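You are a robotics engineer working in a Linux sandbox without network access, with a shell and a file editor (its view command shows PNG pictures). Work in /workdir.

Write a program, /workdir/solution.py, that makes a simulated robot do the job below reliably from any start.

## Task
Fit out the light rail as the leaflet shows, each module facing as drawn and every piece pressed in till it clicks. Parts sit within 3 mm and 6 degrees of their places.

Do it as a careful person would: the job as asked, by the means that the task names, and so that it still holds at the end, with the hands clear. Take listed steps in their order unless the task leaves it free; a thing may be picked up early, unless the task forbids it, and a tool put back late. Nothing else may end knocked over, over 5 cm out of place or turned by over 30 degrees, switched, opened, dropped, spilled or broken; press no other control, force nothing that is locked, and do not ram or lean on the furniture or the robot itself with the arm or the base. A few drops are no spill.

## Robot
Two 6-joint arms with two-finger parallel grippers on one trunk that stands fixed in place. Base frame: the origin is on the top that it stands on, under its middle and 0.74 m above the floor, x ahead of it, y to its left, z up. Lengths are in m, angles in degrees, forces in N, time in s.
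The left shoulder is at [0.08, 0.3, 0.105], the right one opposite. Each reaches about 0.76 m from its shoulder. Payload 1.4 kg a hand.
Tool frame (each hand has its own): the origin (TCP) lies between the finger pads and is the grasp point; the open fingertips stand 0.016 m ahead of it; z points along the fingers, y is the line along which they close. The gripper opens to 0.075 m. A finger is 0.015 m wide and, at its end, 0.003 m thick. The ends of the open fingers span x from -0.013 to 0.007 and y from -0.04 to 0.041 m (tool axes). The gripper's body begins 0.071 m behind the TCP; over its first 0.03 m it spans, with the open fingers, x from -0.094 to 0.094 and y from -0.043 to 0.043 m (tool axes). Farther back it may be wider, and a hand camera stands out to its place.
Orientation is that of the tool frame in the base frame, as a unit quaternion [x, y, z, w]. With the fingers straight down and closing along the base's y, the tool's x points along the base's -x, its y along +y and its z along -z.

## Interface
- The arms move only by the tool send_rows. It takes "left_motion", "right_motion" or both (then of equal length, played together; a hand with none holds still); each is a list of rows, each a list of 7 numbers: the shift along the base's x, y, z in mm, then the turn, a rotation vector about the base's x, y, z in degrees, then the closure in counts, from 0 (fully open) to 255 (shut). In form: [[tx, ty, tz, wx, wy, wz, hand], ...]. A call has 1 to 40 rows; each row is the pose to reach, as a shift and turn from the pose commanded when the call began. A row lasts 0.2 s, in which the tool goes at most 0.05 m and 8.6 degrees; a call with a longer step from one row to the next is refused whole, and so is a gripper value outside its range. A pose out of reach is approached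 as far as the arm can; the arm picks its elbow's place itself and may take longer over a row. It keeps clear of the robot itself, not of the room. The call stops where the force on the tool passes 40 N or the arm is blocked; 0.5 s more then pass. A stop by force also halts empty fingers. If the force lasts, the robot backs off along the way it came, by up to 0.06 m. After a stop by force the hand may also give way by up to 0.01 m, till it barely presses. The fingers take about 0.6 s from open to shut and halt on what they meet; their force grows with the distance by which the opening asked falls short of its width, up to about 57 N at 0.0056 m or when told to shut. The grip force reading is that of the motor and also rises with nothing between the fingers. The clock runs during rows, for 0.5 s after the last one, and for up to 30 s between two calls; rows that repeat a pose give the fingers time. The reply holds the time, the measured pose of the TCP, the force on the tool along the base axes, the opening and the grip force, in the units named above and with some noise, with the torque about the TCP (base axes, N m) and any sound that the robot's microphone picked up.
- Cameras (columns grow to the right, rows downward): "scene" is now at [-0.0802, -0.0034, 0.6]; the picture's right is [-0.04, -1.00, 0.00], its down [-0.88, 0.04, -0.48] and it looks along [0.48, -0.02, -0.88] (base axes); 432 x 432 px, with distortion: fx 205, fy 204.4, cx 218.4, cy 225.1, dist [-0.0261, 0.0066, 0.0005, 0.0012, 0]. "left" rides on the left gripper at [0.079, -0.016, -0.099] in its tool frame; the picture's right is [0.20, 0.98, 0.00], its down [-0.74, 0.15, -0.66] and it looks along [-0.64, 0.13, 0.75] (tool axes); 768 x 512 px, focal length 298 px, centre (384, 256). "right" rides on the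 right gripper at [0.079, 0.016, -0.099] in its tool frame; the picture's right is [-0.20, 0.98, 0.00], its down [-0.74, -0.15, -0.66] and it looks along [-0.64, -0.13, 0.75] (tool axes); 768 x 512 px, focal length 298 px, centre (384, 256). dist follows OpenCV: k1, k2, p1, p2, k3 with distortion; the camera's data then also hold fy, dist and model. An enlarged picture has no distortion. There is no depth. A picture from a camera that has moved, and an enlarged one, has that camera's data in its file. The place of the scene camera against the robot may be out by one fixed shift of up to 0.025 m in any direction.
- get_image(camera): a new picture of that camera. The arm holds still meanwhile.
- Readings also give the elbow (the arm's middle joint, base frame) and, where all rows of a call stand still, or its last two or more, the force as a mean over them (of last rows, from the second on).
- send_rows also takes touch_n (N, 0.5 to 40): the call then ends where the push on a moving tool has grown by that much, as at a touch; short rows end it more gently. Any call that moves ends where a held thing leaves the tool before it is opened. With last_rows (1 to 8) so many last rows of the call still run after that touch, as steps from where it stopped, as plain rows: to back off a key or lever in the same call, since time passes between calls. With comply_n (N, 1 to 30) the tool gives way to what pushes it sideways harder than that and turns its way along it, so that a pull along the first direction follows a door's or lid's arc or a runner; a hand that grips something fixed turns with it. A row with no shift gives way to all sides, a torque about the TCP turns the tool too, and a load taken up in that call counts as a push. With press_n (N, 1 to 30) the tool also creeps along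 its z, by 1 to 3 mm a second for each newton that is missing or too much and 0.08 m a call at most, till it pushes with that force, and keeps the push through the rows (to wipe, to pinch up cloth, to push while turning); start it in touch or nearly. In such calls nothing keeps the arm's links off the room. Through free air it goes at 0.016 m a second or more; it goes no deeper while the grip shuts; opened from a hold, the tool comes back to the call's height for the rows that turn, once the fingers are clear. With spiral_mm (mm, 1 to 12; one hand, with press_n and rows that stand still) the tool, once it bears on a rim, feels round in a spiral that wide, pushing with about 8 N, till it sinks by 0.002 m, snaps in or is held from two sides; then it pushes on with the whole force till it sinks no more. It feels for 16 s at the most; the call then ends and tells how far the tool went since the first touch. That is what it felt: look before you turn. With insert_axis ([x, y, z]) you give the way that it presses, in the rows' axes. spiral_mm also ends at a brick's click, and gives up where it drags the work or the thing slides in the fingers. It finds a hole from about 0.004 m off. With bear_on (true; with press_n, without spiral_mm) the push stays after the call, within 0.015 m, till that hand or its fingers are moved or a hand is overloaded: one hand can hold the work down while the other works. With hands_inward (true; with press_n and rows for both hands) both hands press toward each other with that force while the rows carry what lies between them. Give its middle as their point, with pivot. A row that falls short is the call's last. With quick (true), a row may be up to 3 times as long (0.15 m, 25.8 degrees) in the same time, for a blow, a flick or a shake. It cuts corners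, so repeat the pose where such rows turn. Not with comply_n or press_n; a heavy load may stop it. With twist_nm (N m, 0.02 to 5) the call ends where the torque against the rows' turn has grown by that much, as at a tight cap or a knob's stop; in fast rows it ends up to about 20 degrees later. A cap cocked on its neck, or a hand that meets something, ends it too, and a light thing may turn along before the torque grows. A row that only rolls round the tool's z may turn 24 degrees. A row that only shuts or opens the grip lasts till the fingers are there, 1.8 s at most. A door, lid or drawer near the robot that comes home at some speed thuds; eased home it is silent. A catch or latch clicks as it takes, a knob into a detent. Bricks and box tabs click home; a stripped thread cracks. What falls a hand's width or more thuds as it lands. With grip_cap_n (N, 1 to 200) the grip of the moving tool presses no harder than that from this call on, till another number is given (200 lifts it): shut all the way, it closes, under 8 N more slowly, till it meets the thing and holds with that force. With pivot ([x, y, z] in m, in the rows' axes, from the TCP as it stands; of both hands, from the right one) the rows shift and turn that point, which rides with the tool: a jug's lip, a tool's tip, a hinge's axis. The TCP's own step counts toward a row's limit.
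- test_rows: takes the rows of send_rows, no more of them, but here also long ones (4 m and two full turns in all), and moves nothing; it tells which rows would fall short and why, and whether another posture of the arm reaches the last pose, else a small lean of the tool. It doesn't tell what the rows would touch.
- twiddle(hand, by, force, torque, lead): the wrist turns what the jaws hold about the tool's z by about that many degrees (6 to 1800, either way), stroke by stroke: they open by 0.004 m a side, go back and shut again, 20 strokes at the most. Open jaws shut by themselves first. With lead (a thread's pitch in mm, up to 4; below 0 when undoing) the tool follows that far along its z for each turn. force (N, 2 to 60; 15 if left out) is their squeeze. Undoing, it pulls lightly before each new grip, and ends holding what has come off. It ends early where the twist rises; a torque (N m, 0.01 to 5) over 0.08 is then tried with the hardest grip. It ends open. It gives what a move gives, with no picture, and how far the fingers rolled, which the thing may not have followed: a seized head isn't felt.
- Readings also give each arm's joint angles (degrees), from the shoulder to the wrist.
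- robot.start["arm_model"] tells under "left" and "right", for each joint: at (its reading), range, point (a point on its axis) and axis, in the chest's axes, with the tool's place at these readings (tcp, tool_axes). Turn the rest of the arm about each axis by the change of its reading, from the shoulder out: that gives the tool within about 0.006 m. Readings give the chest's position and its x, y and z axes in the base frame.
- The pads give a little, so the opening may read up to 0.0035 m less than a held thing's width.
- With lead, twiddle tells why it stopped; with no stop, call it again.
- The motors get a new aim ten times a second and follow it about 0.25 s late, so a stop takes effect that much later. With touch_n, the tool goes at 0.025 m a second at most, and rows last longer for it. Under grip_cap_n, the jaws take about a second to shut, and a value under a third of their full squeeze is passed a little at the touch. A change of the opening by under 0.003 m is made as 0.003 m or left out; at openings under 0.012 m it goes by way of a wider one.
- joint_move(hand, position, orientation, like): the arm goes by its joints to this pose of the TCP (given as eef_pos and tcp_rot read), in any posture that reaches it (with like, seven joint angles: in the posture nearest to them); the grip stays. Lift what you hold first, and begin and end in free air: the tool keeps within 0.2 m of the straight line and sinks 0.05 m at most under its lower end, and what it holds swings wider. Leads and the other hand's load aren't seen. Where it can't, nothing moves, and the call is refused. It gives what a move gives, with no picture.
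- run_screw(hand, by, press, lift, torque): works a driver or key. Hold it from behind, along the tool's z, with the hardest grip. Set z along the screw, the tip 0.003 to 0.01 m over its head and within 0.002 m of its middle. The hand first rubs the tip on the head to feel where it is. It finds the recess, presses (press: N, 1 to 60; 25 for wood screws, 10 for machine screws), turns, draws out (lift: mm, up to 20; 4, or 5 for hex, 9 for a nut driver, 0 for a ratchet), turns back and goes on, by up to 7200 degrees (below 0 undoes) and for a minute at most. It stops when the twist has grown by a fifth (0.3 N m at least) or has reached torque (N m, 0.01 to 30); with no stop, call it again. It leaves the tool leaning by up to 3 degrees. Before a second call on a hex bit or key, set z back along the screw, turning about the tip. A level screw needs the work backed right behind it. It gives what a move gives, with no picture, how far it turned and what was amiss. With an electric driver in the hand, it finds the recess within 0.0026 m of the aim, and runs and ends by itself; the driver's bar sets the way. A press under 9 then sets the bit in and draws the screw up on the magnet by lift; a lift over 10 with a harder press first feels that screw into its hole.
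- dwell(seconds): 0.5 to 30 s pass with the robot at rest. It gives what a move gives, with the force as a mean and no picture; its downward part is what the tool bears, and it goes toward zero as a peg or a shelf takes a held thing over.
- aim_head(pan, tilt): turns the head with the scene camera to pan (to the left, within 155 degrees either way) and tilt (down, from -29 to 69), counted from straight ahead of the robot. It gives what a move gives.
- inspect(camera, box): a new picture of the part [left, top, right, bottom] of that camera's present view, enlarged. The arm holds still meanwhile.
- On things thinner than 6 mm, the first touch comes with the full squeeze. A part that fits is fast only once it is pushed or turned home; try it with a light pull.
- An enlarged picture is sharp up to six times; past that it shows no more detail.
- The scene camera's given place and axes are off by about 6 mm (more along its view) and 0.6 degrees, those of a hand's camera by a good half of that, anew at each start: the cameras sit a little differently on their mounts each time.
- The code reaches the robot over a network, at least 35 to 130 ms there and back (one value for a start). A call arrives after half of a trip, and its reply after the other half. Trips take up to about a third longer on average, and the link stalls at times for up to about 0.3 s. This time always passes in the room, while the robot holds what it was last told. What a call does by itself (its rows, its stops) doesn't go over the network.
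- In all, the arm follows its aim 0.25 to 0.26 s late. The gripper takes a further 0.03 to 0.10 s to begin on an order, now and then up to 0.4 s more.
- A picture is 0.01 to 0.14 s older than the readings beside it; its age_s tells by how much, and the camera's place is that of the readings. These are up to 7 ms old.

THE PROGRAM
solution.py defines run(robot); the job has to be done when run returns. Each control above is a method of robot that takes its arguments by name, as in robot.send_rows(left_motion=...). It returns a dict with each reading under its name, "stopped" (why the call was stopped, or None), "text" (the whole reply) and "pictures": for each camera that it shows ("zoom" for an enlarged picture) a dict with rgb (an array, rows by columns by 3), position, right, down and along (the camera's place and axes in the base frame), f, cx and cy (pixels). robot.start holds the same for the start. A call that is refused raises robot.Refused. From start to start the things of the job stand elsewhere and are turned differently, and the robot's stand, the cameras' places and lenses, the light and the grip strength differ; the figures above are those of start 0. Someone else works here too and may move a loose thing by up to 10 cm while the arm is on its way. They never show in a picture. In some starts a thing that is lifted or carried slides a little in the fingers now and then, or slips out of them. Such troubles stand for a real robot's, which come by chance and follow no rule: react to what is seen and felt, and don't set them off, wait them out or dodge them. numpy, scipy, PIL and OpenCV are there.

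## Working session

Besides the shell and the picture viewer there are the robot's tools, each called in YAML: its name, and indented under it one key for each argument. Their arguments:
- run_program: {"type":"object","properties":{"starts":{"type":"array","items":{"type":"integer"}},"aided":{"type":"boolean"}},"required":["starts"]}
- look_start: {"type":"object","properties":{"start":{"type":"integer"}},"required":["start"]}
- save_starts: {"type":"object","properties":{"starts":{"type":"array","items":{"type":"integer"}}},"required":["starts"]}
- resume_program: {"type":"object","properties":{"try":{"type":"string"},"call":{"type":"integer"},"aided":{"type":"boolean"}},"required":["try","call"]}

Start 0 reads:
clock: 0.0
left_eef_pos: [0.3961, 0.2951, 0.1076]
left_tcp_rot: [-0.002, 1.0, -0.004, -0.01]
left_ft_force: [0.6, 0.6, -0.5]
left_wrist_torque: [0.04, 0.0, -0.01]
left_gripper_width: 0.075
left_grasp_force: 0.1
left_joint angles: [0.5, 25.2, 0.0, 77.8, 78.1, 89.5, 0.7]
left_elbow: [0.1928, 0.2988, 0.3439]
right_eef_pos: [0.3977, -0.2948, 0.1332]
right_tcp_rot: [0.0, 1.0, 0.004, 0.009]
right_ft_force: [-0.4, 0.0, 0.4]
right_wrist_torque: [0.0, -0.01, -0.02]
right_gripper_width: 0.075
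right_grasp_force: 0.0
right_joint angles: [0.6, 23.9, 0.0, 73.6, 81.6, 89.5, 0.6]
right_elbow: [0.1871, -0.299, 0.3461]
chest position: [0.0001, 0.0001, 0.1049]
chest axes: [[1.0, 0.0, 0.0], [0.0, 1.0, 0.0], [0.0, 0.0, 1.0]]
head pan, tilt: [-2.5, 61.3]
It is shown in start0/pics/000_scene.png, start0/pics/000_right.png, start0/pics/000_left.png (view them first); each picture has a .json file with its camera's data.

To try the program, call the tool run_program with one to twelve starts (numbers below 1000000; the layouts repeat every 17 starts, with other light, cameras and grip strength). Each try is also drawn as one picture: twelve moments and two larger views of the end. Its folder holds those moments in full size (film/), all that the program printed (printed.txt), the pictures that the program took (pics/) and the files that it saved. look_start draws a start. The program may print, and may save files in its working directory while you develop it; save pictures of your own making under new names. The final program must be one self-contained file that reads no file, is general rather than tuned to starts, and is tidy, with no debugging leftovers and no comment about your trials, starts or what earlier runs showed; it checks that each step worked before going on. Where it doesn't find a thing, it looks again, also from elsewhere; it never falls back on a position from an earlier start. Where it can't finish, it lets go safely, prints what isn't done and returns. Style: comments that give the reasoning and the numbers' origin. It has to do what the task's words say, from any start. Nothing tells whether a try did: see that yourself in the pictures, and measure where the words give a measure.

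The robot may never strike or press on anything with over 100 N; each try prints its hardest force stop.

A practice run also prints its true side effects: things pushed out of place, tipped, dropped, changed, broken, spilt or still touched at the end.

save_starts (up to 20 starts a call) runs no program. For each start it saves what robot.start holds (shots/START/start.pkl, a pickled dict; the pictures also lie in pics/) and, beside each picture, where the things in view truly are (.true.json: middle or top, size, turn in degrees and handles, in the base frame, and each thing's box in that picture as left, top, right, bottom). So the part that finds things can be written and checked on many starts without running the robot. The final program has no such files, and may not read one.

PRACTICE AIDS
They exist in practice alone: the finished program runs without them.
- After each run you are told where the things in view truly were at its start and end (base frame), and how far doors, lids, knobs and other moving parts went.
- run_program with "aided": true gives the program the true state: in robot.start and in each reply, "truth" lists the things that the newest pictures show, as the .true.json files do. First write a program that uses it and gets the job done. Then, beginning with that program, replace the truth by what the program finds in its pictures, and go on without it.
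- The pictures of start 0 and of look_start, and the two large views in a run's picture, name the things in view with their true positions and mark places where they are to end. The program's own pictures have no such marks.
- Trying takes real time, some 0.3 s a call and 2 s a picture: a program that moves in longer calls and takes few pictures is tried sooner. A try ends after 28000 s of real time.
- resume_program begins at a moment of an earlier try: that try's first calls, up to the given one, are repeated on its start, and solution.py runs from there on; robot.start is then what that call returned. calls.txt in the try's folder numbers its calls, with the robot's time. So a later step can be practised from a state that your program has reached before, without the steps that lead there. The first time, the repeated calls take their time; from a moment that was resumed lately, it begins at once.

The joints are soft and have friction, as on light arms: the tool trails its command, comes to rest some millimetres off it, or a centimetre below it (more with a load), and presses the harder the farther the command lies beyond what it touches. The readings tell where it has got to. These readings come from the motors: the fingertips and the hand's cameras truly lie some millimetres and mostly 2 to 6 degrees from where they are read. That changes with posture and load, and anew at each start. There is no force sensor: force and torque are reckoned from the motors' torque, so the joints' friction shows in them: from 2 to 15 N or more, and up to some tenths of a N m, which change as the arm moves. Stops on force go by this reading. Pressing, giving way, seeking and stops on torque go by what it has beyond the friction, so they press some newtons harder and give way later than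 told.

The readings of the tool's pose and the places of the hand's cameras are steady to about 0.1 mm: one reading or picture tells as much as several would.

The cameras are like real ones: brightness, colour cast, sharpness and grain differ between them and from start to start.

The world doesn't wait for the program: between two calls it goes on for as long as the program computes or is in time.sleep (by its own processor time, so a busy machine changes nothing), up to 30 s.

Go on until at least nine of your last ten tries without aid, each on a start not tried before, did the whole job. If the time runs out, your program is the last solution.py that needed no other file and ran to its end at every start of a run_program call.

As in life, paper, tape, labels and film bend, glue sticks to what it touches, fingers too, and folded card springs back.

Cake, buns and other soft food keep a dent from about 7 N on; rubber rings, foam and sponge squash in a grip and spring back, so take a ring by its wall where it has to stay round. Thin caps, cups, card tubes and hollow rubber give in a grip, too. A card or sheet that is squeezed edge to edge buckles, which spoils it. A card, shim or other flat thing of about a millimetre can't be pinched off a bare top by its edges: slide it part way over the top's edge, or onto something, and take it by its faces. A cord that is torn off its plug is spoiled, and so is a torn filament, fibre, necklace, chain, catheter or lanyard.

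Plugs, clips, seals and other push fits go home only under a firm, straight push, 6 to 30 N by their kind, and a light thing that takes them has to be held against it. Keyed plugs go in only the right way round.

```bash
cd /workdir; ls -laR . | head -50; for f in start0/pics/*.json; do echo $f; cat $f; echo; done; nproc; free -g; python3 -V; pip list 2>/dev/null
```

```text
.:
total 16
drwxr-xr-x  4 agent agent 4096 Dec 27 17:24 .
drwxr-xr-x 22 root  root  4096 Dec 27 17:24 ..
drwxr-xr-x  2 agent agent 4096 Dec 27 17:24 pics
drwxr-xr-x  3 agent agent 4096 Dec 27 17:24 start0

./pics:
total 8
drwxr-xr-x 2 agent agent 4096 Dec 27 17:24 .
drwxr-xr-x 4 agent agent 4096 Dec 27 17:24 ..

./start0:
total 12
drwxr-xr-x 3 agent agent 4096 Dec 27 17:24 .
drwxr-xr-x 4 agent agent 4096 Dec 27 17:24 ..
drwxr-xr-x 2 agent agent 4096 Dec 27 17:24 pics

./start0/pics:
total 1208
drwxr-xr-x 2 agent agent   4096 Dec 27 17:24 .
drwxr-xr-x 3 agent agent   4096 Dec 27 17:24 ..
-rw-r--r-- 1 agent agent    199 Jan  1  1970 000_left.json
-rw-r--r-- 1 agent agent 446900 Jan  1  1970 000_left.png
-rw-r--r-- 1 agent agent    200 Jan  1  1970 000_right.json
-rw-r--r-- 1 agent agent 457180 Jan  1  1970 000_right.png
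-rw-r--r-- 1 agent agent    276 Jan  1  1970 000_scene.json
-rw-r--r-- 1 agent agent 303914 Jan  1  1970 000_scene.png
start0/pics/000_left.json
{"position": [0.3198, 0.2796, 0.2085], "right": [-0.2054, 0.9787, -0.0018], "down": [0.7505, 0.1586, 0.6415], "along": [0.6281, 0.1305, -0.7671], "f": 298.4, "cx": 384.0, "cy": 256.0, "age_s": 0.107}
start0/pics/000_right.json
{"position": [0.3173, -0.2795, 0.2309], "right": [0.2042, 0.9788, 0.0135], "down": [0.7267, -0.1608, 0.6678], "along": [0.6558, -0.1267, -0.7442], "f": 298.4, "cx": 384.0, "cy": 256.0, "age_s": 0.109}
start0/pics/000_scene.json
{"position": [-0.0802, -0.0034, 0.6], "right": [-0.0431, -0.9991, 0.0], "down": [-0.8766, 0.0378, -0.4797], "along": [0.4792, -0.0207, -0.8774], "f": 205.0, "cx": 218.4, "cy": 225.1, "fy": 204.4, "dist": [-0.0261, 0.0066, 0.0005, 0.0012, 0], "model": "radial", "age_s": 0.114}
2
               total        used        free      shared  buff/cache   available
Mem:               3           0           3           0           0           3
Swap:              0           0           0
Python 3.13.15
```

View /workdir/start0/pics/000_scene.png

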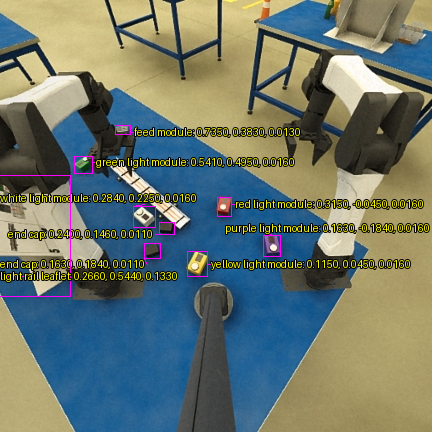

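View /workdir/start0/pics/000_right.png

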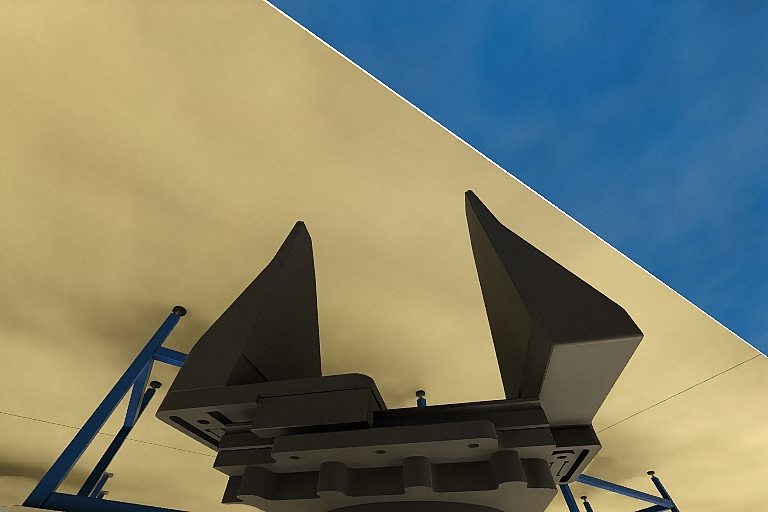

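View /workdir/start0/pics/000_left.png

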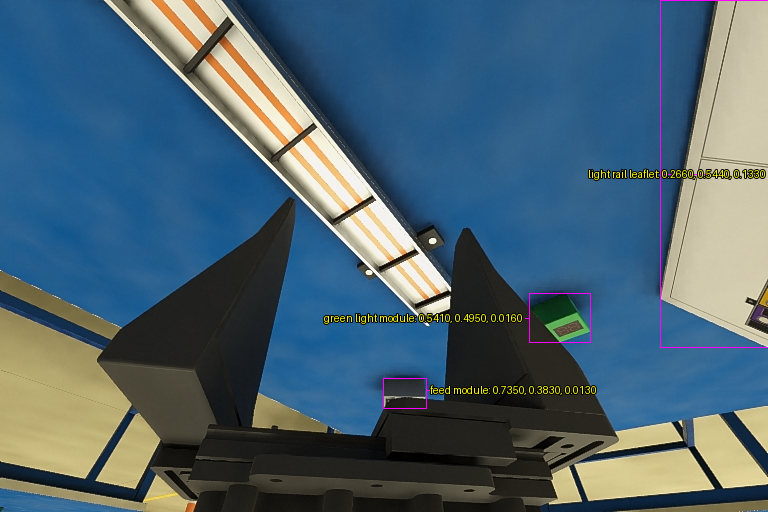

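save_starts:
  starts: [0,1,2,3,4,5,6,7,8,9,10,11,12,13,14,15,16]

```text
shots/0: start.pkl, pics/000_scene.true.json, pics/000_right.true.json, pics/000_left.true.json
shots/1: start.pkl, pics/000_scene.true.json, pics/000_right.true.json, pics/000_left.true.json
shots/2: start.pkl, pics/000_scene.true.json, pics/000_right.true.json, pics/000_left.true.json
shots/3: start.pkl, pics/000_scene.true.json, pics/000_right.true.json, pics/000_left.true.json
shots/4: start.pkl, pics/000_scene.true.json, pics/000_right.true.json, pics/000_left.true.json
shots/5: start.pkl, pics/000_scene.true.json, pics/000_right.true.json, pics/000_left.true.json
shots/6: start.pkl, pics/000_scene.true.json, pics/000_right.true.json, pics/000_left.true.json
shots/7: start.pkl, pics/000_scene.true.json, pics/000_right.true.json, pics/000_left.true.json
shots/8: start.pkl, pics/000_scene.true.json, pics/000_right.true.json, pics/000_left.true.json
shots/9: start.pkl, pics/000_scene.true.json, pics/000_right.true.json, pics/000_left.true.json
shots/10: start.pkl, pics/000_scene.true.json, pics/000_right.true.json, pics/000_left.true.json
shots/11: start.pkl, pics/000_scene.true.json, pics/000_right.true.json, pics/000_left.true.json
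shots/12: start.pkl, pics/000_scene.true.json, pics/000_right.true.json, pics/000_left.true.json
shots/13: start.pkl, pics/000_scene.true.json, pics/000_right.true.json, pics/000_left.true.json
shots/14: start.pkl, pics/000_scene.true.json, pics/000_right.true.json, pics/000_left.true.json
shots/15: start.pkl, pics/000_scene.true.json, pics/000_right.true.json, pics/000_left.true.json
shots/16: start.pkl, pics/000_scene.true.json, pics/000_right.true.json, pics/000_left.true.json
```

look_start:
  start: 1

```text
clock: 0.0
left_eef_pos: [0.3962, 0.2952, 0.1131]
left_tcp_rot: [0.0, 1.0, -0.004, -0.01]
left_ft_force: [0.5, -0.5, 0.2]
left_wrist_torque: [0.04, -0.05, 0.01]
left_gripper_width: 0.075
left_grasp_force: 0.1
left_joint angles: [0.5, 25.3, 0.0, 76.4, 79.3, 89.5, 0.5]
left_elbow: [0.1931, 0.299, 0.344]
right_eef_pos: [0.3968, -0.2952, 0.1198]
right_tcp_rot: [0.001, 1.0, 0.004, -0.017]
right_ft_force: [0.3, 0.7, 1.1]
right_wrist_torque: [0.0, -0.02, -0.01]
right_gripper_width: 0.075
right_grasp_force: 0.0
right_joint angles: [0.5, 26.3, 0.0, 73.6, 81.9, 89.5, 0.6]
right_elbow: [0.197, -0.2991, 0.342]
chest position: [0.0002, -0.0001, 0.105]
chest axes: [[1.0, 0.0, 0.0], [0.0, 1.0, 0.0], [0.0, 0.0, 1.0]]
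head pan, tilt: [5.1, 53.3]
pictures: runs/002_start1/pics/000_scene.png, runs/002_start1/pics/000_right.png, runs/002_start1/pics/000_left.png
```

```bash
cd /workdir; ls -R shots/0 runs; cat shots/0/pics/*.true.json; python3 -c "
import pickle
d=pickle.load(open('shots/0/start.pkl','rb'))
for k,v in d.items():
    if k=='pictures':
        for c,p in v.items(): print(c,{a:(b if a!='rgb' else b.shape) for a,b in p.items()})
    else: print(k,':',v)
"; python3 -c "import cv2,scipy,numpy,PIL;print(cv2.__version__,scipy.__version__,numpy.__version__,PIL.__version__)"; python3 -c "import matplotlib"; python3 -c "import mujoco"; which gcc g++
```

```text
runs:
002_start1

runs/002_start1:
pics

runs/002_start1/pics:
000_left.json
000_left.png
000_right.json
000_right.png
000_scene.json
000_scene.png

shots/0:
pics
start.pkl

shots/0/pics:
000_left.json
000_left.png
000_left.true.json
000_right.json
000_right.png
000_right.true.json
000_scene.json
000_scene.png
000_scene.true.json
{"time_s": 0.0, "things": [{"name": "feed module", "centre": [0.735, 0.383, 0.013], "size": [0.058, 0.04, 0.026], "yaw": 100.0, "tilt": 0, "foot_top_z": [0.0, 0.026], "box": [383, 378, 426, 408]}, {"name": "green light module", "centre": [0.541, 0.495, 0.016], "size": [0.058, 0.04, 0.032], "yaw": -39.0, "tilt": 0, "foot_top_z": [0.0, 0.033], "box": [529, 293, 590, 342]}, {"name": "red light module", "centre": [0.315, -0.045, 0.016], "size": [0.058, 0.04, 0.032], "yaw": 165.0, "tilt": 0, "foot_top_z": [0.0, 0.033]}, {"name": "white light module", "centre": [0.284, 0.225, 0.016], "size": [0.058, 0.04, 0.032], "yaw": 48.0, "tilt": 0, "foot_top_z": [0.0, 0.033]}, {"name": "yellow light module", "centre": [0.115, 0.045, 0.016], "size": [0.058, 0.04, 0.032], "yaw": 155.0, "tilt": 0, "foot_top_z": [0.0,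 0.033]}, {"name": "purple light module", "centre": [0.163, -0.184, 0.016], "size": [0.058, 0.04, 0.032], "yaw": -179.0, "tilt": 0, "foot_top_z": [0.0, 0.033]}, {"name": "end cap", "centre": [0.24, 0.146, 0.011], "size": [0.022, 0.04, 0.031], "yaw": 100.0, "tilt": 90, "foot_top_z": [0.0, 0.022]}, {"name": "end cap", "centre": [0.163, 0.184, 0.011], "size": [0.022, 0.04, 0.031], "yaw": 19.0, "tilt": 90, "foot_top_z": [0.0, 0.022]}, {"name": "light rail leaflet", "centre": [0.266, 0.544, 0.133], "size": [0.42, 0.193, 0.265], "yaw": 36.0, "tilt": 0, "foot_top_z": [0.0, 0.265], "box": [660, 0, 768, 347]}]}{"time_s": 0.0, "things": [{"name": "feed module", "centre": [0.735, 0.383, 0.013], "size": [0.058, 0.04, 0.026], "yaw": 100.0, "tilt": 0, "foot_top_z": [0.0, 0.026]}, {"name": "green light module", "centre": [0.541, 0.495, 0.016], "size": [0.058, 0.04, 0.032], "yaw": -39.0, "tilt": 0, "foot_top_z": [0.0, 0.033]}, {"name": "red light module", "centre": [0.315, -0.045, 0.016], "size": [0.058, 0.04, 0.032], "yaw": 165.0, "tilt": 0, "foot_top_z": [0.0, 0.033]}, {"name": "white light module", "centre": [0.284, 0.225, 0.016], "size": [0.058, 0.04, 0.032], "yaw": 48.0, "tilt": 0, "foot_top_z": [0.0, 0.033]}, {"name": "yellow light module", "centre": [0.115, 0.045, 0.016], "size": [0.058, 0.04, 0.032], "yaw": 155.0, "tilt": 0, "foot_top_z": [0.0, 0.033]}, {"name": "purple light module", "centre": [0.163, -0.184, 0.016], "size": [0.058, 0.04, 0.032], "yaw": -179.0, "tilt": 0, "foot_top_z": [0.0, 0.033]}, {"name": "end cap", "centre": [0.24, 0.146, 0.011], "size": [0.022, 0.04, 0.031], "yaw": 100.0, "tilt": 90, "foot_top_z": [0.0, 0.022]}, {"name": "end cap", "centre": [0.163, 0.184, 0.011], "size": [0.022, 0.04, 0.031], "yaw": 19.0, "tilt": 90, "foot_top_z": [0.0, 0.022]}, {"name":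 "light rail leaflet", "centre": [0.266, 0.544, 0.133], "size": [0.42, 0.193, 0.265], "yaw": 36.0, "tilt": 0, "foot_top_z": [0.0, 0.265]}]}{"time_s": 0.0, "things": [{"name": "feed module", "centre": [0.735, 0.383, 0.013], "size": [0.058, 0.04, 0.026], "yaw": 100.0, "tilt": 0, "foot_top_z": [0.0, 0.026], "box": [115, 125, 130, 134]}, {"name": "green light module", "centre": [0.541, 0.495, 0.016], "size": [0.058, 0.04, 0.032], "yaw": -39.0, "tilt": 0, "foot_top_z": [0.0, 0.033], "box": [74, 156, 92, 173]}, {"name": "red light module", "centre": [0.315, -0.045, 0.016], "size": [0.058, 0.04, 0.032], "yaw": 165.0, "tilt": 0, "foot_top_z": [0.0, 0.033], "box": [217, 197, 231, 216]}, {"name": "white light module", "centre": [0.284, 0.225, 0.016], "size": [0.058, 0.04, 0.032], "yaw": 48.0, "tilt": 0, "foot_top_z": [0.0, 0.033], "box": [133, 206, 155, 227]}, {"name": "yellow light module", "centre": [0.115, 0.045, 0.016], "size": [0.058, 0.04, 0.032], "yaw": 155.0, "tilt": 0, "foot_top_z": [0.0, 0.033], "box": [187, 251, 207, 276]}, {"name": "purple light module", "centre": [0.163, -0.184, 0.016], "size": [0.058, 0.04, 0.032], "yaw": -179.0, "tilt": 0, "foot_top_z": [0.0, 0.033], "box": [263, 235, 280, 256]}, {"name": "end cap", "centre": [0.24, 0.146, 0.011], "size": [0.022, 0.04, 0.031], "yaw": 100.0, "tilt": 90, "foot_top_z": [0.0, 0.022], "box": [159, 222, 174, 234]}, {"name": "end cap", "centre": [0.163, 0.184, 0.011], "size": [0.022, 0.04, 0.031], "yaw": 19.0, "tilt": 90, "foot_top_z": [0.0, 0.022], "box": [144, 243, 160, 258]}, {"name": "light rail leaflet", "centre": [0.266, 0.544, 0.133], "size": [0.42, 0.193, 0.265], "yaw": 36.0, "tilt": 0, "foot_top_z": [0.0, 0.265], "box": [-9, 175, 70, 296]}]}stopped : None
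text : clock: 0.0
left_eef_pos: [0.3961, 0.2951, 0.1076]
left_tcp_rot: [-0.002, 1.0, -0.004, -0.01]
left_ft_force: [0.6, 0.6, -0.5]
left_wrist_torque: [0.04, 0.0, -0.01]
left_gripper_width: 0.075
left_grasp_force: 0.1
left_joint angles: [0.5, 25.2, 0.0, 77.8, 78.1, 89.5, 0.7]
left_elbow: [0.1928, 0.2988, 0.3439]
right_eef_pos: [0.3977, -0.2948, 0.1332]
right_tcp_rot: [0.0, 1.0, 0.004, 0.009]
right_ft_force: [-0.4, 0.0, 0.4]
right_wrist_torque: [0.0, -0.01, -0.02]
right_gripper_width: 0.075
right_grasp_force: 0.0
right_joint angles: [0.6, 23.9, 0.0, 73.6, 81.6, 89.5, 0.6]
right_elbow: [0.1871, -0.299, 0.3461]
chest position: [0.0001, 0.0001, 0.1049]
chest axes: [[1.0, 0.0, 0.0], [0.0, 1.0, 0.0], [0.0, 0.0, 1.0]]
head pan, tilt: [-2.5, 61.3]
clock : 0.0
left_eef_pos : [0.3961, 0.2951, 0.1076]
left_tcp_rot : [-0.002, 1.0, -0.004, -0.01]
left_ft_force : [0.6, 0.6, -0.5]
left_wrist_torque : [0.04, 0.0, -0.01]
left_gripper_width : 0.075
left_grasp_force : 0.1
left_joint angles : [0.5, 25.2, 0.0, 77.8, 78.1, 89.5, 0.7]
left_elbow : [0.1928, 0.2988, 0.3439]
right_eef_pos : [0.3977, -0.2948, 0.1332]
right_tcp_rot : [0.0, 1.0, 0.004, 0.009]
right_ft_force : [-0.4, 0.0, 0.4]
right_wrist_torque : [0.0, -0.01, -0.02]
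right_gripper_width : 0.075
right_grasp_force : 0.0
right_joint angles : [0.6, 23.9, 0.0, 73.6, 81.6, 89.5, 0.6]
right_elbow : [0.1871, -0.299, 0.3461]
chest position : [0.0001, 0.0001, 0.1049]
chest axes : [[1.0, 0.0, 0.0], [0.0, 1.0, 0.0], [0.0, 0.0, 1.0]]
head pan, tilt : [-2.5, 61.3]
scene {'position': array([-0.0802, -0.0034,  0.6   ]), 'right': array([-0.0431, -0.9991,  0.    ]), 'down': array([-0.8766,  0.0378, -0.4797]), 'along': array([ 0.4792, -0.0207, -0.8774]), 'f': 205.0, 'cx': 218.4, 'cy': 225.1, 'fy': 204.4, 'dist': array([-0.0261,  0.0066,  0.0005,  0.0012,  0.    ]), 'model': 'radial', 'age_s': 0.114, 'rgb': (432, 432, 3)}
right {'position': array([ 0.3173, -0.2795,  0.2309]), 'right': array([0.2042, 0.9788, 0.0135]), 'down': array([ 0.7267, -0.1608,  0.6678]), 'along': array([ 0.6558, -0.1267, -0.7442]), 'f': 298.4, 'cx': 384.0, 'cy': 256.0, 'age_s': 0.109, 'rgb': (512, 768, 3)}
left {'position': array([0.3198, 0.2796, 0.2085]), 'right': array([-0.2054,  0.9787, -0.0018]), 'down': array([0.7505, 0.1586, 0.6415]), 'along': array([ 0.6281,  0.1305, -0.7671]), 'f': 298.4, 'cx': 384.0, 'cy': 256.0, 'age_s': 0.107, 'rgb': (512, 768, 3)}
arm_model : {'left': {'at': [0.51, 25.25, 0.0, 77.82, 78.07, 89.52, 0.72], 'range': [[-148.0, 173.0], [-88.0, 118.0], [0.0, 0.0], [2.0, 175.0], [-88.0, 88.0], [2.0, 178.0], [-118.0, 118.0]], 'point': [[0.06, 0.3, -0.0409], [0.08, 0.2998, 0.0], [0.08, 0.2998, 0.0], [0.1926, 0.2988, 0.2388], [0.4448, 0.2966, 0.2419], [0.4828, 0.2963, 0.1671], [0.4426, 0.2963, 0.1326]], 'axis': [[0.0, 0.0, -1.0], [0.0089, 1.0, 0.0], [0.0, 0.0, 0.0], [0.0089, 1.0, 0.0], [0.0089, 1.0, 0.0], [0.9998, -0.0089, -0.0198], [0.0198, 0.0082, 0.9998]], 'slides': [False, False, False, False, False, False, False], 'tcp': [0.3961, 0.2951, 0.0025], 'tool_axes':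 [[-0.9998, -0.0037, 0.0199], [-0.0038, 1.0, -0.0082], [-0.0198, -0.0082, -0.9998]]}, 'right': {'at': [0.57, 23.88, 0.0, 73.6, 81.56, 89.54, 0.57], 'range': [[-148.0, 173.0], [-88.0, 118.0], [0.0, 0.0], [2.0, 175.0], [-88.0, 88.0], [2.0, 178.0], [-118.0, 118.0]], 'point': [[0.06, -0.3, -0.0409], [0.08, -0.2998, 0.0], [0.08, -0.2998, 0.0], [0.1868, -0.2987, 0.2414], [0.4376, -0.2962, 0.2691], [0.4783, -0.2959, 0.1958], [0.4394, -0.296, 0.1598]], 'axis': [[0.0, 0.0, 1.0], [-0.0099, 1.0, 0.0], [0.0, 0.0, 0.0], [-0.0099, 1.0, 0.0], [-0.0099, 1.0, 0.0], [-0.9998, -0.0099, -0.0168], [0.0167, 0.0081, -0.9998]], 'slides': [False, False, False, False, False, False, False], 'tcp': [0.3976, -0.2949, 0.0281], 'tool_axes': [[-0.9999, 0.0001, -0.0167], [0.0, 1.0, 0.0081], [0.0167, 0.0081, -0.9998]]}}
4.12.0 1.16.1 2.3.5 12.3.0Traceback (most recent call last):
  File "<string>", line 1, in <module>
    import matplotlib
ModuleNotFoundError: No module named 'matplotlib'
which: no gcc in (/usr/local/sbin:/usr/local/bin:/usr/sbin:/usr/bin:/sbin:/bin)
which: no g++ in (/usr/local/sbin:/usr/local/bin:/usr/sbin:/usr/bin:/sbin:/bin)
```

View /workdir/runs/002_start1/pics/000_scene.png

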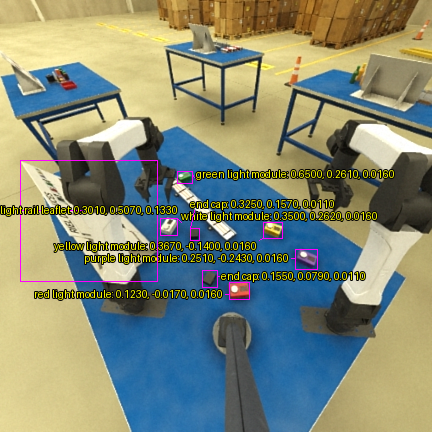

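```bash
cd /workdir; mkdir -p v; cat > montage.py <<'E'
import sys,cv2,numpy as np
def montage(files,cols,out,scale=1.0,labels=None):
    ims=[]
    for i,f in enumerate(files):
        im=cv2.imread(f) if isinstance(f,str) else f
        im=cv2.resize(im,None,fx=scale,fy=scale,interpolation=cv2.INTER_AREA if scale<1 else cv2.INTER_CUBIC)
        cv2.putText(im,str(labels[i] if labels else i),(5,18),0,0.6,(0,0,255),2)
        ims.append(im)
    h=max(i.shape[0] for i in ims);w=max(i.shape[1] for i in ims)
    rows=(len(ims)+cols-1)//cols
    M=np.zeros((rows*h,cols*w,3),np.uint8)
    for k,im in enumerate(ims): M[k//cols*h:k//cols*h+im.shape[0],k%cols*w:k%cols*w+im.shape[1]]=im
    cv2.imwrite(out,M)
if __name__=='__main__':
    import os
    montage(sys.argv[4:],int(sys.argv[2]),sys.argv[1],float(sys.argv[3]),[os.path.basename(f)[:-4] for f in sys.argv[4:]])
E
python3 -c "
from montage import *
montage([f'shots/{i}/pics/000_scene.png' for i in range(9)],3,'v/m1.png',1.3)
montage([f'shots/{i}/pics/000_scene.png' for i in range(9,17)],3,'v/m2.png',1.3,list(range(9,17)))
import json
for i in range(17):
    print(i)
    for t in json.load(open(f'shots/{i}/pics/000_scene.true.json'))['things']:
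        print('   ',{k:v for k,v in t.items() if k not in ('box','foot_top_z')}.values())
"
```

```text
0
    dict_values(['feed module', [0.735, 0.383, 0.013], [0.058, 0.04, 0.026], 100.0, 0])
    dict_values(['green light module', [0.541, 0.495, 0.016], [0.058, 0.04, 0.032], -39.0, 0])
    dict_values(['red light module', [0.315, -0.045, 0.016], [0.058, 0.04, 0.032], 165.0, 0])
    dict_values(['white light module', [0.284, 0.225, 0.016], [0.058, 0.04, 0.032], 48.0, 0])
    dict_values(['yellow light module', [0.115, 0.045, 0.016], [0.058, 0.04, 0.032], 155.0, 0])
    dict_values(['purple light module', [0.163, -0.184, 0.016], [0.058, 0.04, 0.032], -179.0, 0])
    dict_values(['end cap', [0.24, 0.146, 0.011], [0.022, 0.04, 0.031], 100.0, 90])
    dict_values(['end cap', [0.163, 0.184, 0.011], [0.022, 0.04, 0.031], 19.0, 90])
    dict_values(['light rail leaflet', [0.266, 0.544, 0.133], [0.42, 0.193, 0.265], 36.0, 0])
1
    dict_values(['feed module', [0.698, 0.454, 0.013], [0.058, 0.04, 0.026], 132.0, 0])
    dict_values(['green light module', [0.65, 0.261, 0.016], [0.058, 0.04, 0.032], 127.0, 0])
    dict_values(['red light module', [0.123, -0.017, 0.016], [0.058, 0.04, 0.032], 100.0, 0])
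    dict_values(['white light module', [0.35, 0.262, 0.016], [0.058, 0.04, 0.032], 165.0, 0])
    dict_values(['yellow light module', [0.367, -0.14, 0.016], [0.058, 0.04, 0.032], 67.0, 0])
    dict_values(['purple light module', [0.251, -0.243, 0.016], [0.058, 0.04, 0.032], 64.0, 0])
    dict_values(['end cap', [0.155, 0.079, 0.011], [0.022, 0.04, 0.031], 67.0, 90])
    dict_values(['end cap', [0.325, 0.157, 0.011], [0.022, 0.04, 0.031], 96.0, 90])
    dict_values(['light rail leaflet', [0.301, 0.507, 0.133], [0.42, 0.193, 0.265], 52.0, 0])
2
    dict_values(['feed module', [0.229, -0.478, 0.013], [0.058, 0.04, 0.026], -153.0, 0])
    dict_values(['green light module', [0.32, -0.471, 0.016], [0.058, 0.04, 0.032], 71.0, 0])
    dict_values(['red light module', [0.362, 0.109, 0.016], [0.058, 0.04, 0.032], 67.0, 0])
    dict_values(['white light module', [0.374, -0.58, 0.016], [0.058, 0.04, 0.032], 20.0, 0])
    dict_values(['yellow light module', [0.14, 0.194, 0.016], [0.058, 0.04, 0.032], 161.0, 0])
    dict_values(['purple light module', [0.322, 0.264, 0.016], [0.058, 0.04, 0.032], -103.0, 0])
    dict_values(['end cap', [0.336, -0.162, 0.011], [0.022, 0.04, 0.031], 106.0, 90])
    dict_values(['end cap', [0.137, -0.412, 0.011], [0.022, 0.04, 0.031], 58.0, 90])
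    dict_values(['light rail leaflet', [0.546, -0.245, 0.133], [0.42, 0.193, 0.265], -88.0, 0])
3
    dict_values(['feed module', [0.221, -0.075, 0.013], [0.058, 0.04, 0.026], 144.0, 0])
    dict_values(['green light module', [0.114, -0.143, 0.016], [0.058, 0.04, 0.032], 109.0, 0])
    dict_values(['red light module', [0.523, 0.716, 0.016], [0.058, 0.04, 0.032], 74.0, 0])
    dict_values(['white light module', [0.372, 0.04, 0.016], [0.058, 0.04, 0.032], -74.0, 0])
    dict_values(['yellow light module', [0.532, 0.546, 0.016], [0.058, 0.04, 0.032], -177.0, 0])
    dict_values(['purple light module', [0.329, 0.332, 0.016], [0.058, 0.04, 0.032], -91.0, 0])
    dict_values(['end cap', [0.422, 0.15, 0.011], [0.022, 0.04, 0.031], 101.0, 90])
    dict_values(['end cap', [0.178, 0.014, 0.011], [0.022, 0.04, 0.031], -70.0, 90])
    dict_values(['light rail leaflet', [0.633, -0.029, 0.133], [0.42, 0.193, 0.265], -130.0, 0])
4
    dict_values(['feed module', [0.084, 0.081, 0.013], [0.058, 0.04, 0.026], -5.0, 0])
    dict_values(['green light module', [0.115, -0.139, 0.016], [0.058, 0.04, 0.032], 0.0, 0])
    dict_values(['red light module', [0.415, 0.193, 0.016], [0.058, 0.04, 0.032], -24.0, 0])
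    dict_values(['white light module', [0.177, -0.237, 0.016], [0.058, 0.04, 0.032], -155.0, 0])
    dict_values(['yellow light module', [0.207, 0.16, 0.016], [0.058, 0.04, 0.032], -145.0, 0])
    dict_values(['purple light module', [0.278, 0.08, 0.016], [0.058, 0.04, 0.032], -144.0, 0])
    dict_values(['end cap', [0.211, -0.013, 0.011], [0.022, 0.04, 0.031], -108.0, 90])
    dict_values(['end cap', [0.034, -0.087, 0.011], [0.022, 0.04, 0.031], -97.0, 90])
    dict_values(['light rail leaflet', [0.538, -0.045, 0.133], [0.42, 0.193, 0.265], -117.0, 0])
5
    dict_values(['feed module', [0.247, -0.16, 0.013], [0.058, 0.04, 0.026], -131.0, 0])
    dict_values(['green light module', [-0.044, 0.149, 0.016], [0.058, 0.04, 0.032], 101.0, 0])
    dict_values(['red light module', [0.245, 0.269, 0.016], [0.058, 0.04, 0.032], -80.0, 0])
    dict_values(['white light module', [0.331, 0.13, 0.016], [0.058, 0.04, 0.032], 131.0, 0])
    dict_values(['yellow light module', [0.625, 0.195, 0.016], [0.058, 0.04, 0.032], 10.0, 0])
    dict_values(['purple light module', [0.453, 0.044, 0.016], [0.058, 0.04, 0.032], 79.0, 0])
    dict_values(['end cap', [0.494, 0.481, 0.011], [0.022, 0.04, 0.031], 106.0, 90])
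    dict_values(['end cap', [0.307, 0.024, 0.011], [0.022, 0.04, 0.031], 138.0, 90])
    dict_values(['light rail leaflet', [0.536, -0.091, 0.133], [0.42, 0.193, 0.265], -135.0, 0])
6
    dict_values(['feed module', [0.38, -0.286, 0.013], [0.058, 0.04, 0.026], 92.0, 0])
    dict_values(['green light module', [0.166, -0.496, 0.016], [0.058, 0.04, 0.032], -6.0, 0])
    dict_values(['red light module', [0.297, -0.072, 0.016], [0.058, 0.04, 0.032], -149.0, 0])
    dict_values(['white light module', [0.327, -0.496, 0.016], [0.058, 0.04, 0.032], -45.0, 0])
    dict_values(['yellow light module', [0.21, 0.16, 0.016], [0.058, 0.04, 0.032], -138.0, 0])
    dict_values(['purple light module', [0.166, -0.016, 0.016], [0.058, 0.04, 0.032], -125.0, 0])
    dict_values(['end cap', [0.294, -0.22, 0.011], [0.022, 0.04, 0.031], -12.0, 90])
    dict_values(['end cap', [0.339, 0.043, 0.011], [0.022, 0.04, 0.031], 103.0, 90])
    dict_values(['light rail leaflet', [0.572, -0.056, 0.133], [0.42, 0.193, 0.265], -97.0, 0])
7
    dict_values(['feed module', [0.377, 0.07, 0.013], [0.058, 0.04, 0.026], -37.0, 0])
    dict_values(['green light module', [0.119, -0.053, 0.016], [0.058, 0.04, 0.032], 170.0, 0])
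    dict_values(['red light module', [0.082, -0.456, 0.016], [0.058, 0.04, 0.032], -164.0, 0])
    dict_values(['white light module', [0.162, 0.126, 0.016], [0.058, 0.04, 0.032], 167.0, 0])
    dict_values(['yellow light module', [0.233, -0.612, 0.016], [0.058, 0.04, 0.032], 68.0, 0])
    dict_values(['purple light module', [0.002, -0.596, 0.016], [0.058, 0.04, 0.032], 141.0, 0])
    dict_values(['end cap', [0.306, -0.291, 0.011], [0.022, 0.04, 0.031], 109.0, 90])
    dict_values(['end cap', [0.402, -0.116, 0.011], [0.022, 0.04, 0.031], 115.0, 90])
8
    dict_values(['feed module', [0.175, 0.062, 0.013], [0.058, 0.04, 0.026], -19.0, 0])
    dict_values(['green light module', [0.382, 0.015, 0.016], [0.058, 0.04, 0.032], -122.0, 0])
    dict_values(['red light module', [0.46, 0.418, 0.016], [0.058, 0.04, 0.032], -138.0, 0])
    dict_values(['white light module', [0.438, 0.225, 0.016], [0.058, 0.04, 0.032], 101.0, 0])
    dict_values(['yellow light module', [0.675, 0.348, 0.016], [0.058, 0.04, 0.032], 93.0, 0])
    dict_values(['purple light module', [0.284, 0.317, 0.016], [0.058, 0.04, 0.032], -77.0, 0])
    dict_values(['end cap', [0.544, 0.288, 0.011], [0.022, 0.04, 0.031], 117.0, 90])
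    dict_values(['end cap', [0.565, 0.2, 0.011], [0.022, 0.04, 0.031], 90.0, 90])
    dict_values(['light rail leaflet', [0.634, -0.018, 0.133], [0.42, 0.193, 0.265], -138.0, 0])
9
    dict_values(['feed module', [0.264, 0.038, 0.013], [0.058, 0.04, 0.026], -30.0, 0])
    dict_values(['green light module', [0.337, -0.062, 0.016], [0.058, 0.04, 0.032], 143.0, 0])
    dict_values(['red light module', [0.624, 0.449, 0.016], [0.058, 0.04, 0.032], -159.0, 0])
    dict_values(['white light module', [0.056, 0.109, 0.016], [0.058, 0.04, 0.032], 73.0, 0])
    dict_values(['yellow light module', [0.598, 0.669, 0.016], [0.058, 0.04, 0.032], -44.0, 0])
    dict_values(['purple light module', [0.348, 0.328, 0.016], [0.058, 0.04, 0.032], 144.0, 0])
    dict_values(['end cap', [0.425, 0.413, 0.011], [0.022, 0.04, 0.031], -54.0, 90])
    dict_values(['end cap', [0.525, 0.278, 0.011], [0.022, 0.04, 0.031], -93.0, 90])
    dict_values(['light rail leaflet', [0.645, 0.064, 0.133], [0.42, 0.193, 0.265], -154.0, 0])
10
    dict_values(['feed module', [0.188, -0.633, 0.013], [0.058, 0.04, 0.026], -72.0, 0])
    dict_values(['green light module', [0.346, -0.623, 0.016], [0.058, 0.04, 0.032], -26.0, 0])
    dict_values(['red light module', [0.376, -0.205, 0.016], [0.058, 0.04, 0.032], -92.0, 0])
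    dict_values(['white light module', [0.184, -0.366, 0.016], [0.058, 0.04, 0.032], 92.0, 0])
    dict_values(['yellow light module', [0.312, 0.091, 0.016], [0.058, 0.04, 0.032], 138.0, 0])
    dict_values(['purple light module', [0.223, 0.154, 0.016], [0.058, 0.04, 0.032], -103.0, 0])
    dict_values(['end cap', [0.409, -0.063, 0.011], [0.022, 0.04, 0.031], -121.0, 90])
    dict_values(['end cap', [0.372, -0.324, 0.011], [0.022, 0.04, 0.031], -158.0, 90])
    dict_values(['light rail leaflet', [0.592, -0.27, 0.133], [0.42, 0.193, 0.265], -86.0, 0])
11
    dict_values(['feed module', [0.321, -0.093, 0.013], [0.058, 0.04, 0.026], -8.0, 0])
    dict_values(['red light module', [0.296, -0.003, 0.016], [0.058, 0.04, 0.032], 62.0, 0])
    dict_values(['white light module', [0.384, -0.011, 0.016], [0.058, 0.04, 0.032], 9.0, 0])
    dict_values(['yellow light module', [0.168, 0.037, 0.016], [0.058, 0.04, 0.032], -88.0, 0])
    dict_values(['purple light module', [0.325, 0.092, 0.016], [0.058, 0.04, 0.032], 89.0, 0])
    dict_values(['end cap', [0.413, 0.145, 0.011], [0.022, 0.04, 0.031], -29.0, 90])
    dict_values(['end cap', [0.355, -0.468, 0.011], [0.022, 0.04, 0.031], 124.0, 90])
    dict_values(['light rail leaflet', [0.581, -0.015, 0.133], [0.42, 0.193, 0.265], -85.0, 0])
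12
    dict_values(['feed module', [0.221, -0.057, 0.013], [0.058, 0.04, 0.026], -138.0, 0])
    dict_values(['green light module', [0.17, -0.197, 0.016], [0.058, 0.04, 0.032], -19.0, 0])
    dict_values(['red light module', [0.264, 0.224, 0.016], [0.058, 0.04, 0.032], -38.0, 0])
    dict_values(['white light module', [-0.059, 0.134, 0.016], [0.058, 0.04, 0.032], 137.0, 0])
    dict_values(['yellow light module', [0.681, 0.337, 0.016], [0.058, 0.04, 0.032], -141.0, 0])
    dict_values(['purple light module', [0.51, 0.389, 0.016], [0.058, 0.04, 0.032], -35.0, 0])
    dict_values(['end cap', [0.471, 0.166, 0.011], [0.022, 0.04, 0.031], 56.0, 90])
    dict_values(['end cap', [0.358, 0.04, 0.011], [0.022, 0.04, 0.031], 105.0, 90])
    dict_values(['light rail leaflet', [0.557, -0.009, 0.133], [0.42, 0.193, 0.265], -138.0, 0])
13
    dict_values(['feed module', [0.106, 0.027, 0.013], [0.058, 0.04, 0.026], 47.0, 0])
    dict_values(['green light module', [0.199, 0.0, 0.016], [0.058, 0.04, 0.032], -119.0, 0])
    dict_values(['red light module', [0.548, 0.502, 0.016], [0.058, 0.04, 0.032], 82.0, 0])
    dict_values(['white light module', [0.486, 0.209, 0.016], [0.058, 0.04, 0.032], 97.0, 0])
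    dict_values(['yellow light module', [0.327, 0.283, 0.016], [0.058, 0.04, 0.032], -141.0, 0])
    dict_values(['purple light module', [0.636, 0.391, 0.016], [0.058, 0.04, 0.032], -35.0, 0])
    dict_values(['end cap', [0.724, 0.439, 0.011], [0.022, 0.04, 0.031], 176.0, 90])
    dict_values(['end cap', [0.39, 0.106, 0.011], [0.022, 0.04, 0.031], 166.0, 90])
    dict_values(['light rail leaflet', [0.568, 0.011, 0.133], [0.42, 0.193, 0.265], -128.0, 0])
14
    dict_values(['feed module', [0.334, -0.127, 0.013], [0.058, 0.04, 0.026], -106.0, 0])
    dict_values(['green light module', [0.107, 0.153, 0.016], [0.058, 0.04, 0.032], 21.0, 0])
    dict_values(['red light module', [0.015, 0.655, 0.016], [0.058, 0.04, 0.032], 158.0, 0])
    dict_values(['white light module', [0.354, 0.336, 0.016], [0.058, 0.04, 0.032], 51.0, 0])
    dict_values(['yellow light module', [0.176, 0.465, 0.016], [0.058, 0.04, 0.032], 17.0, 0])
    dict_values(['purple light module', [0.33, 0.528, 0.016], [0.058, 0.04, 0.032], 150.0, 0])
    dict_values(['end cap', [0.341, 0.186, 0.011], [0.022, 0.04, 0.031], -108.0, 90])
    dict_values(['end cap', [0.294, 0.05, 0.011], [0.022, 0.04, 0.031], -156.0, 90])
    dict_values(['light rail leaflet', [0.552, 0.383, 0.133], [0.42, 0.193, 0.265], -104.0, 0])
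15
    dict_values(['feed module', [0.225, -0.057, 0.013], [0.058, 0.04, 0.026], -38.0, 0])
    dict_values(['green light module', [0.287, -0.203, 0.016], [0.058, 0.04, 0.032], -2.0, 0])
    dict_values(['red light module', [0.269, 0.318, 0.016], [0.058, 0.04, 0.032], -4.0, 0])
    dict_values(['white light module', [0.075, 0.097, 0.016], [0.058, 0.04, 0.032], 74.0, 0])
    dict_values(['yellow light module', [0.577, 0.56, 0.016], [0.058, 0.04, 0.032], -57.0, 0])
    dict_values(['purple light module', [0.324, 0.113, 0.016], [0.058, 0.04, 0.032], 72.0, 0])
    dict_values(['end cap', [0.539, 0.401, 0.011], [0.022, 0.04, 0.031], -67.0, 90])
    dict_values(['end cap', [0.516, 0.266, 0.011], [0.022, 0.04, 0.031], -67.0, 90])
    dict_values(['light rail leaflet', [0.561, -0.025, 0.133], [0.42, 0.193, 0.265], -145.0, 0])
16
    dict_values(['feed module', [0.025, -0.123, 0.013], [0.058, 0.04, 0.026], -70.0, 0])
    dict_values(['green light module', [0.308, 0.078, 0.016], [0.058, 0.04, 0.032], 37.0, 0])
    dict_values(['red light module', [0.262, 0.282, 0.016], [0.058, 0.04, 0.032], 54.0, 0])
    dict_values(['white light module', [0.477, 0.207, 0.016], [0.058, 0.04, 0.032], -145.0, 0])
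    dict_values(['yellow light module', [0.379, 0.371, 0.016], [0.058, 0.04, 0.032], -148.0, 0])
    dict_values(['purple light module', [0.543, 0.289, 0.016], [0.058, 0.04, 0.032], 89.0, 0])
    dict_values(['end cap', [0.48, 0.396, 0.011], [0.022, 0.04, 0.031], 88.0, 90])
    dict_values(['end cap', [0.177, -0.017, 0.011], [0.022, 0.04, 0.031], -55.0, 90])
    dict_values(['light rail leaflet', [0.529, -0.051, 0.133], [0.42, 0.193, 0.265], -120.0, 0])
```

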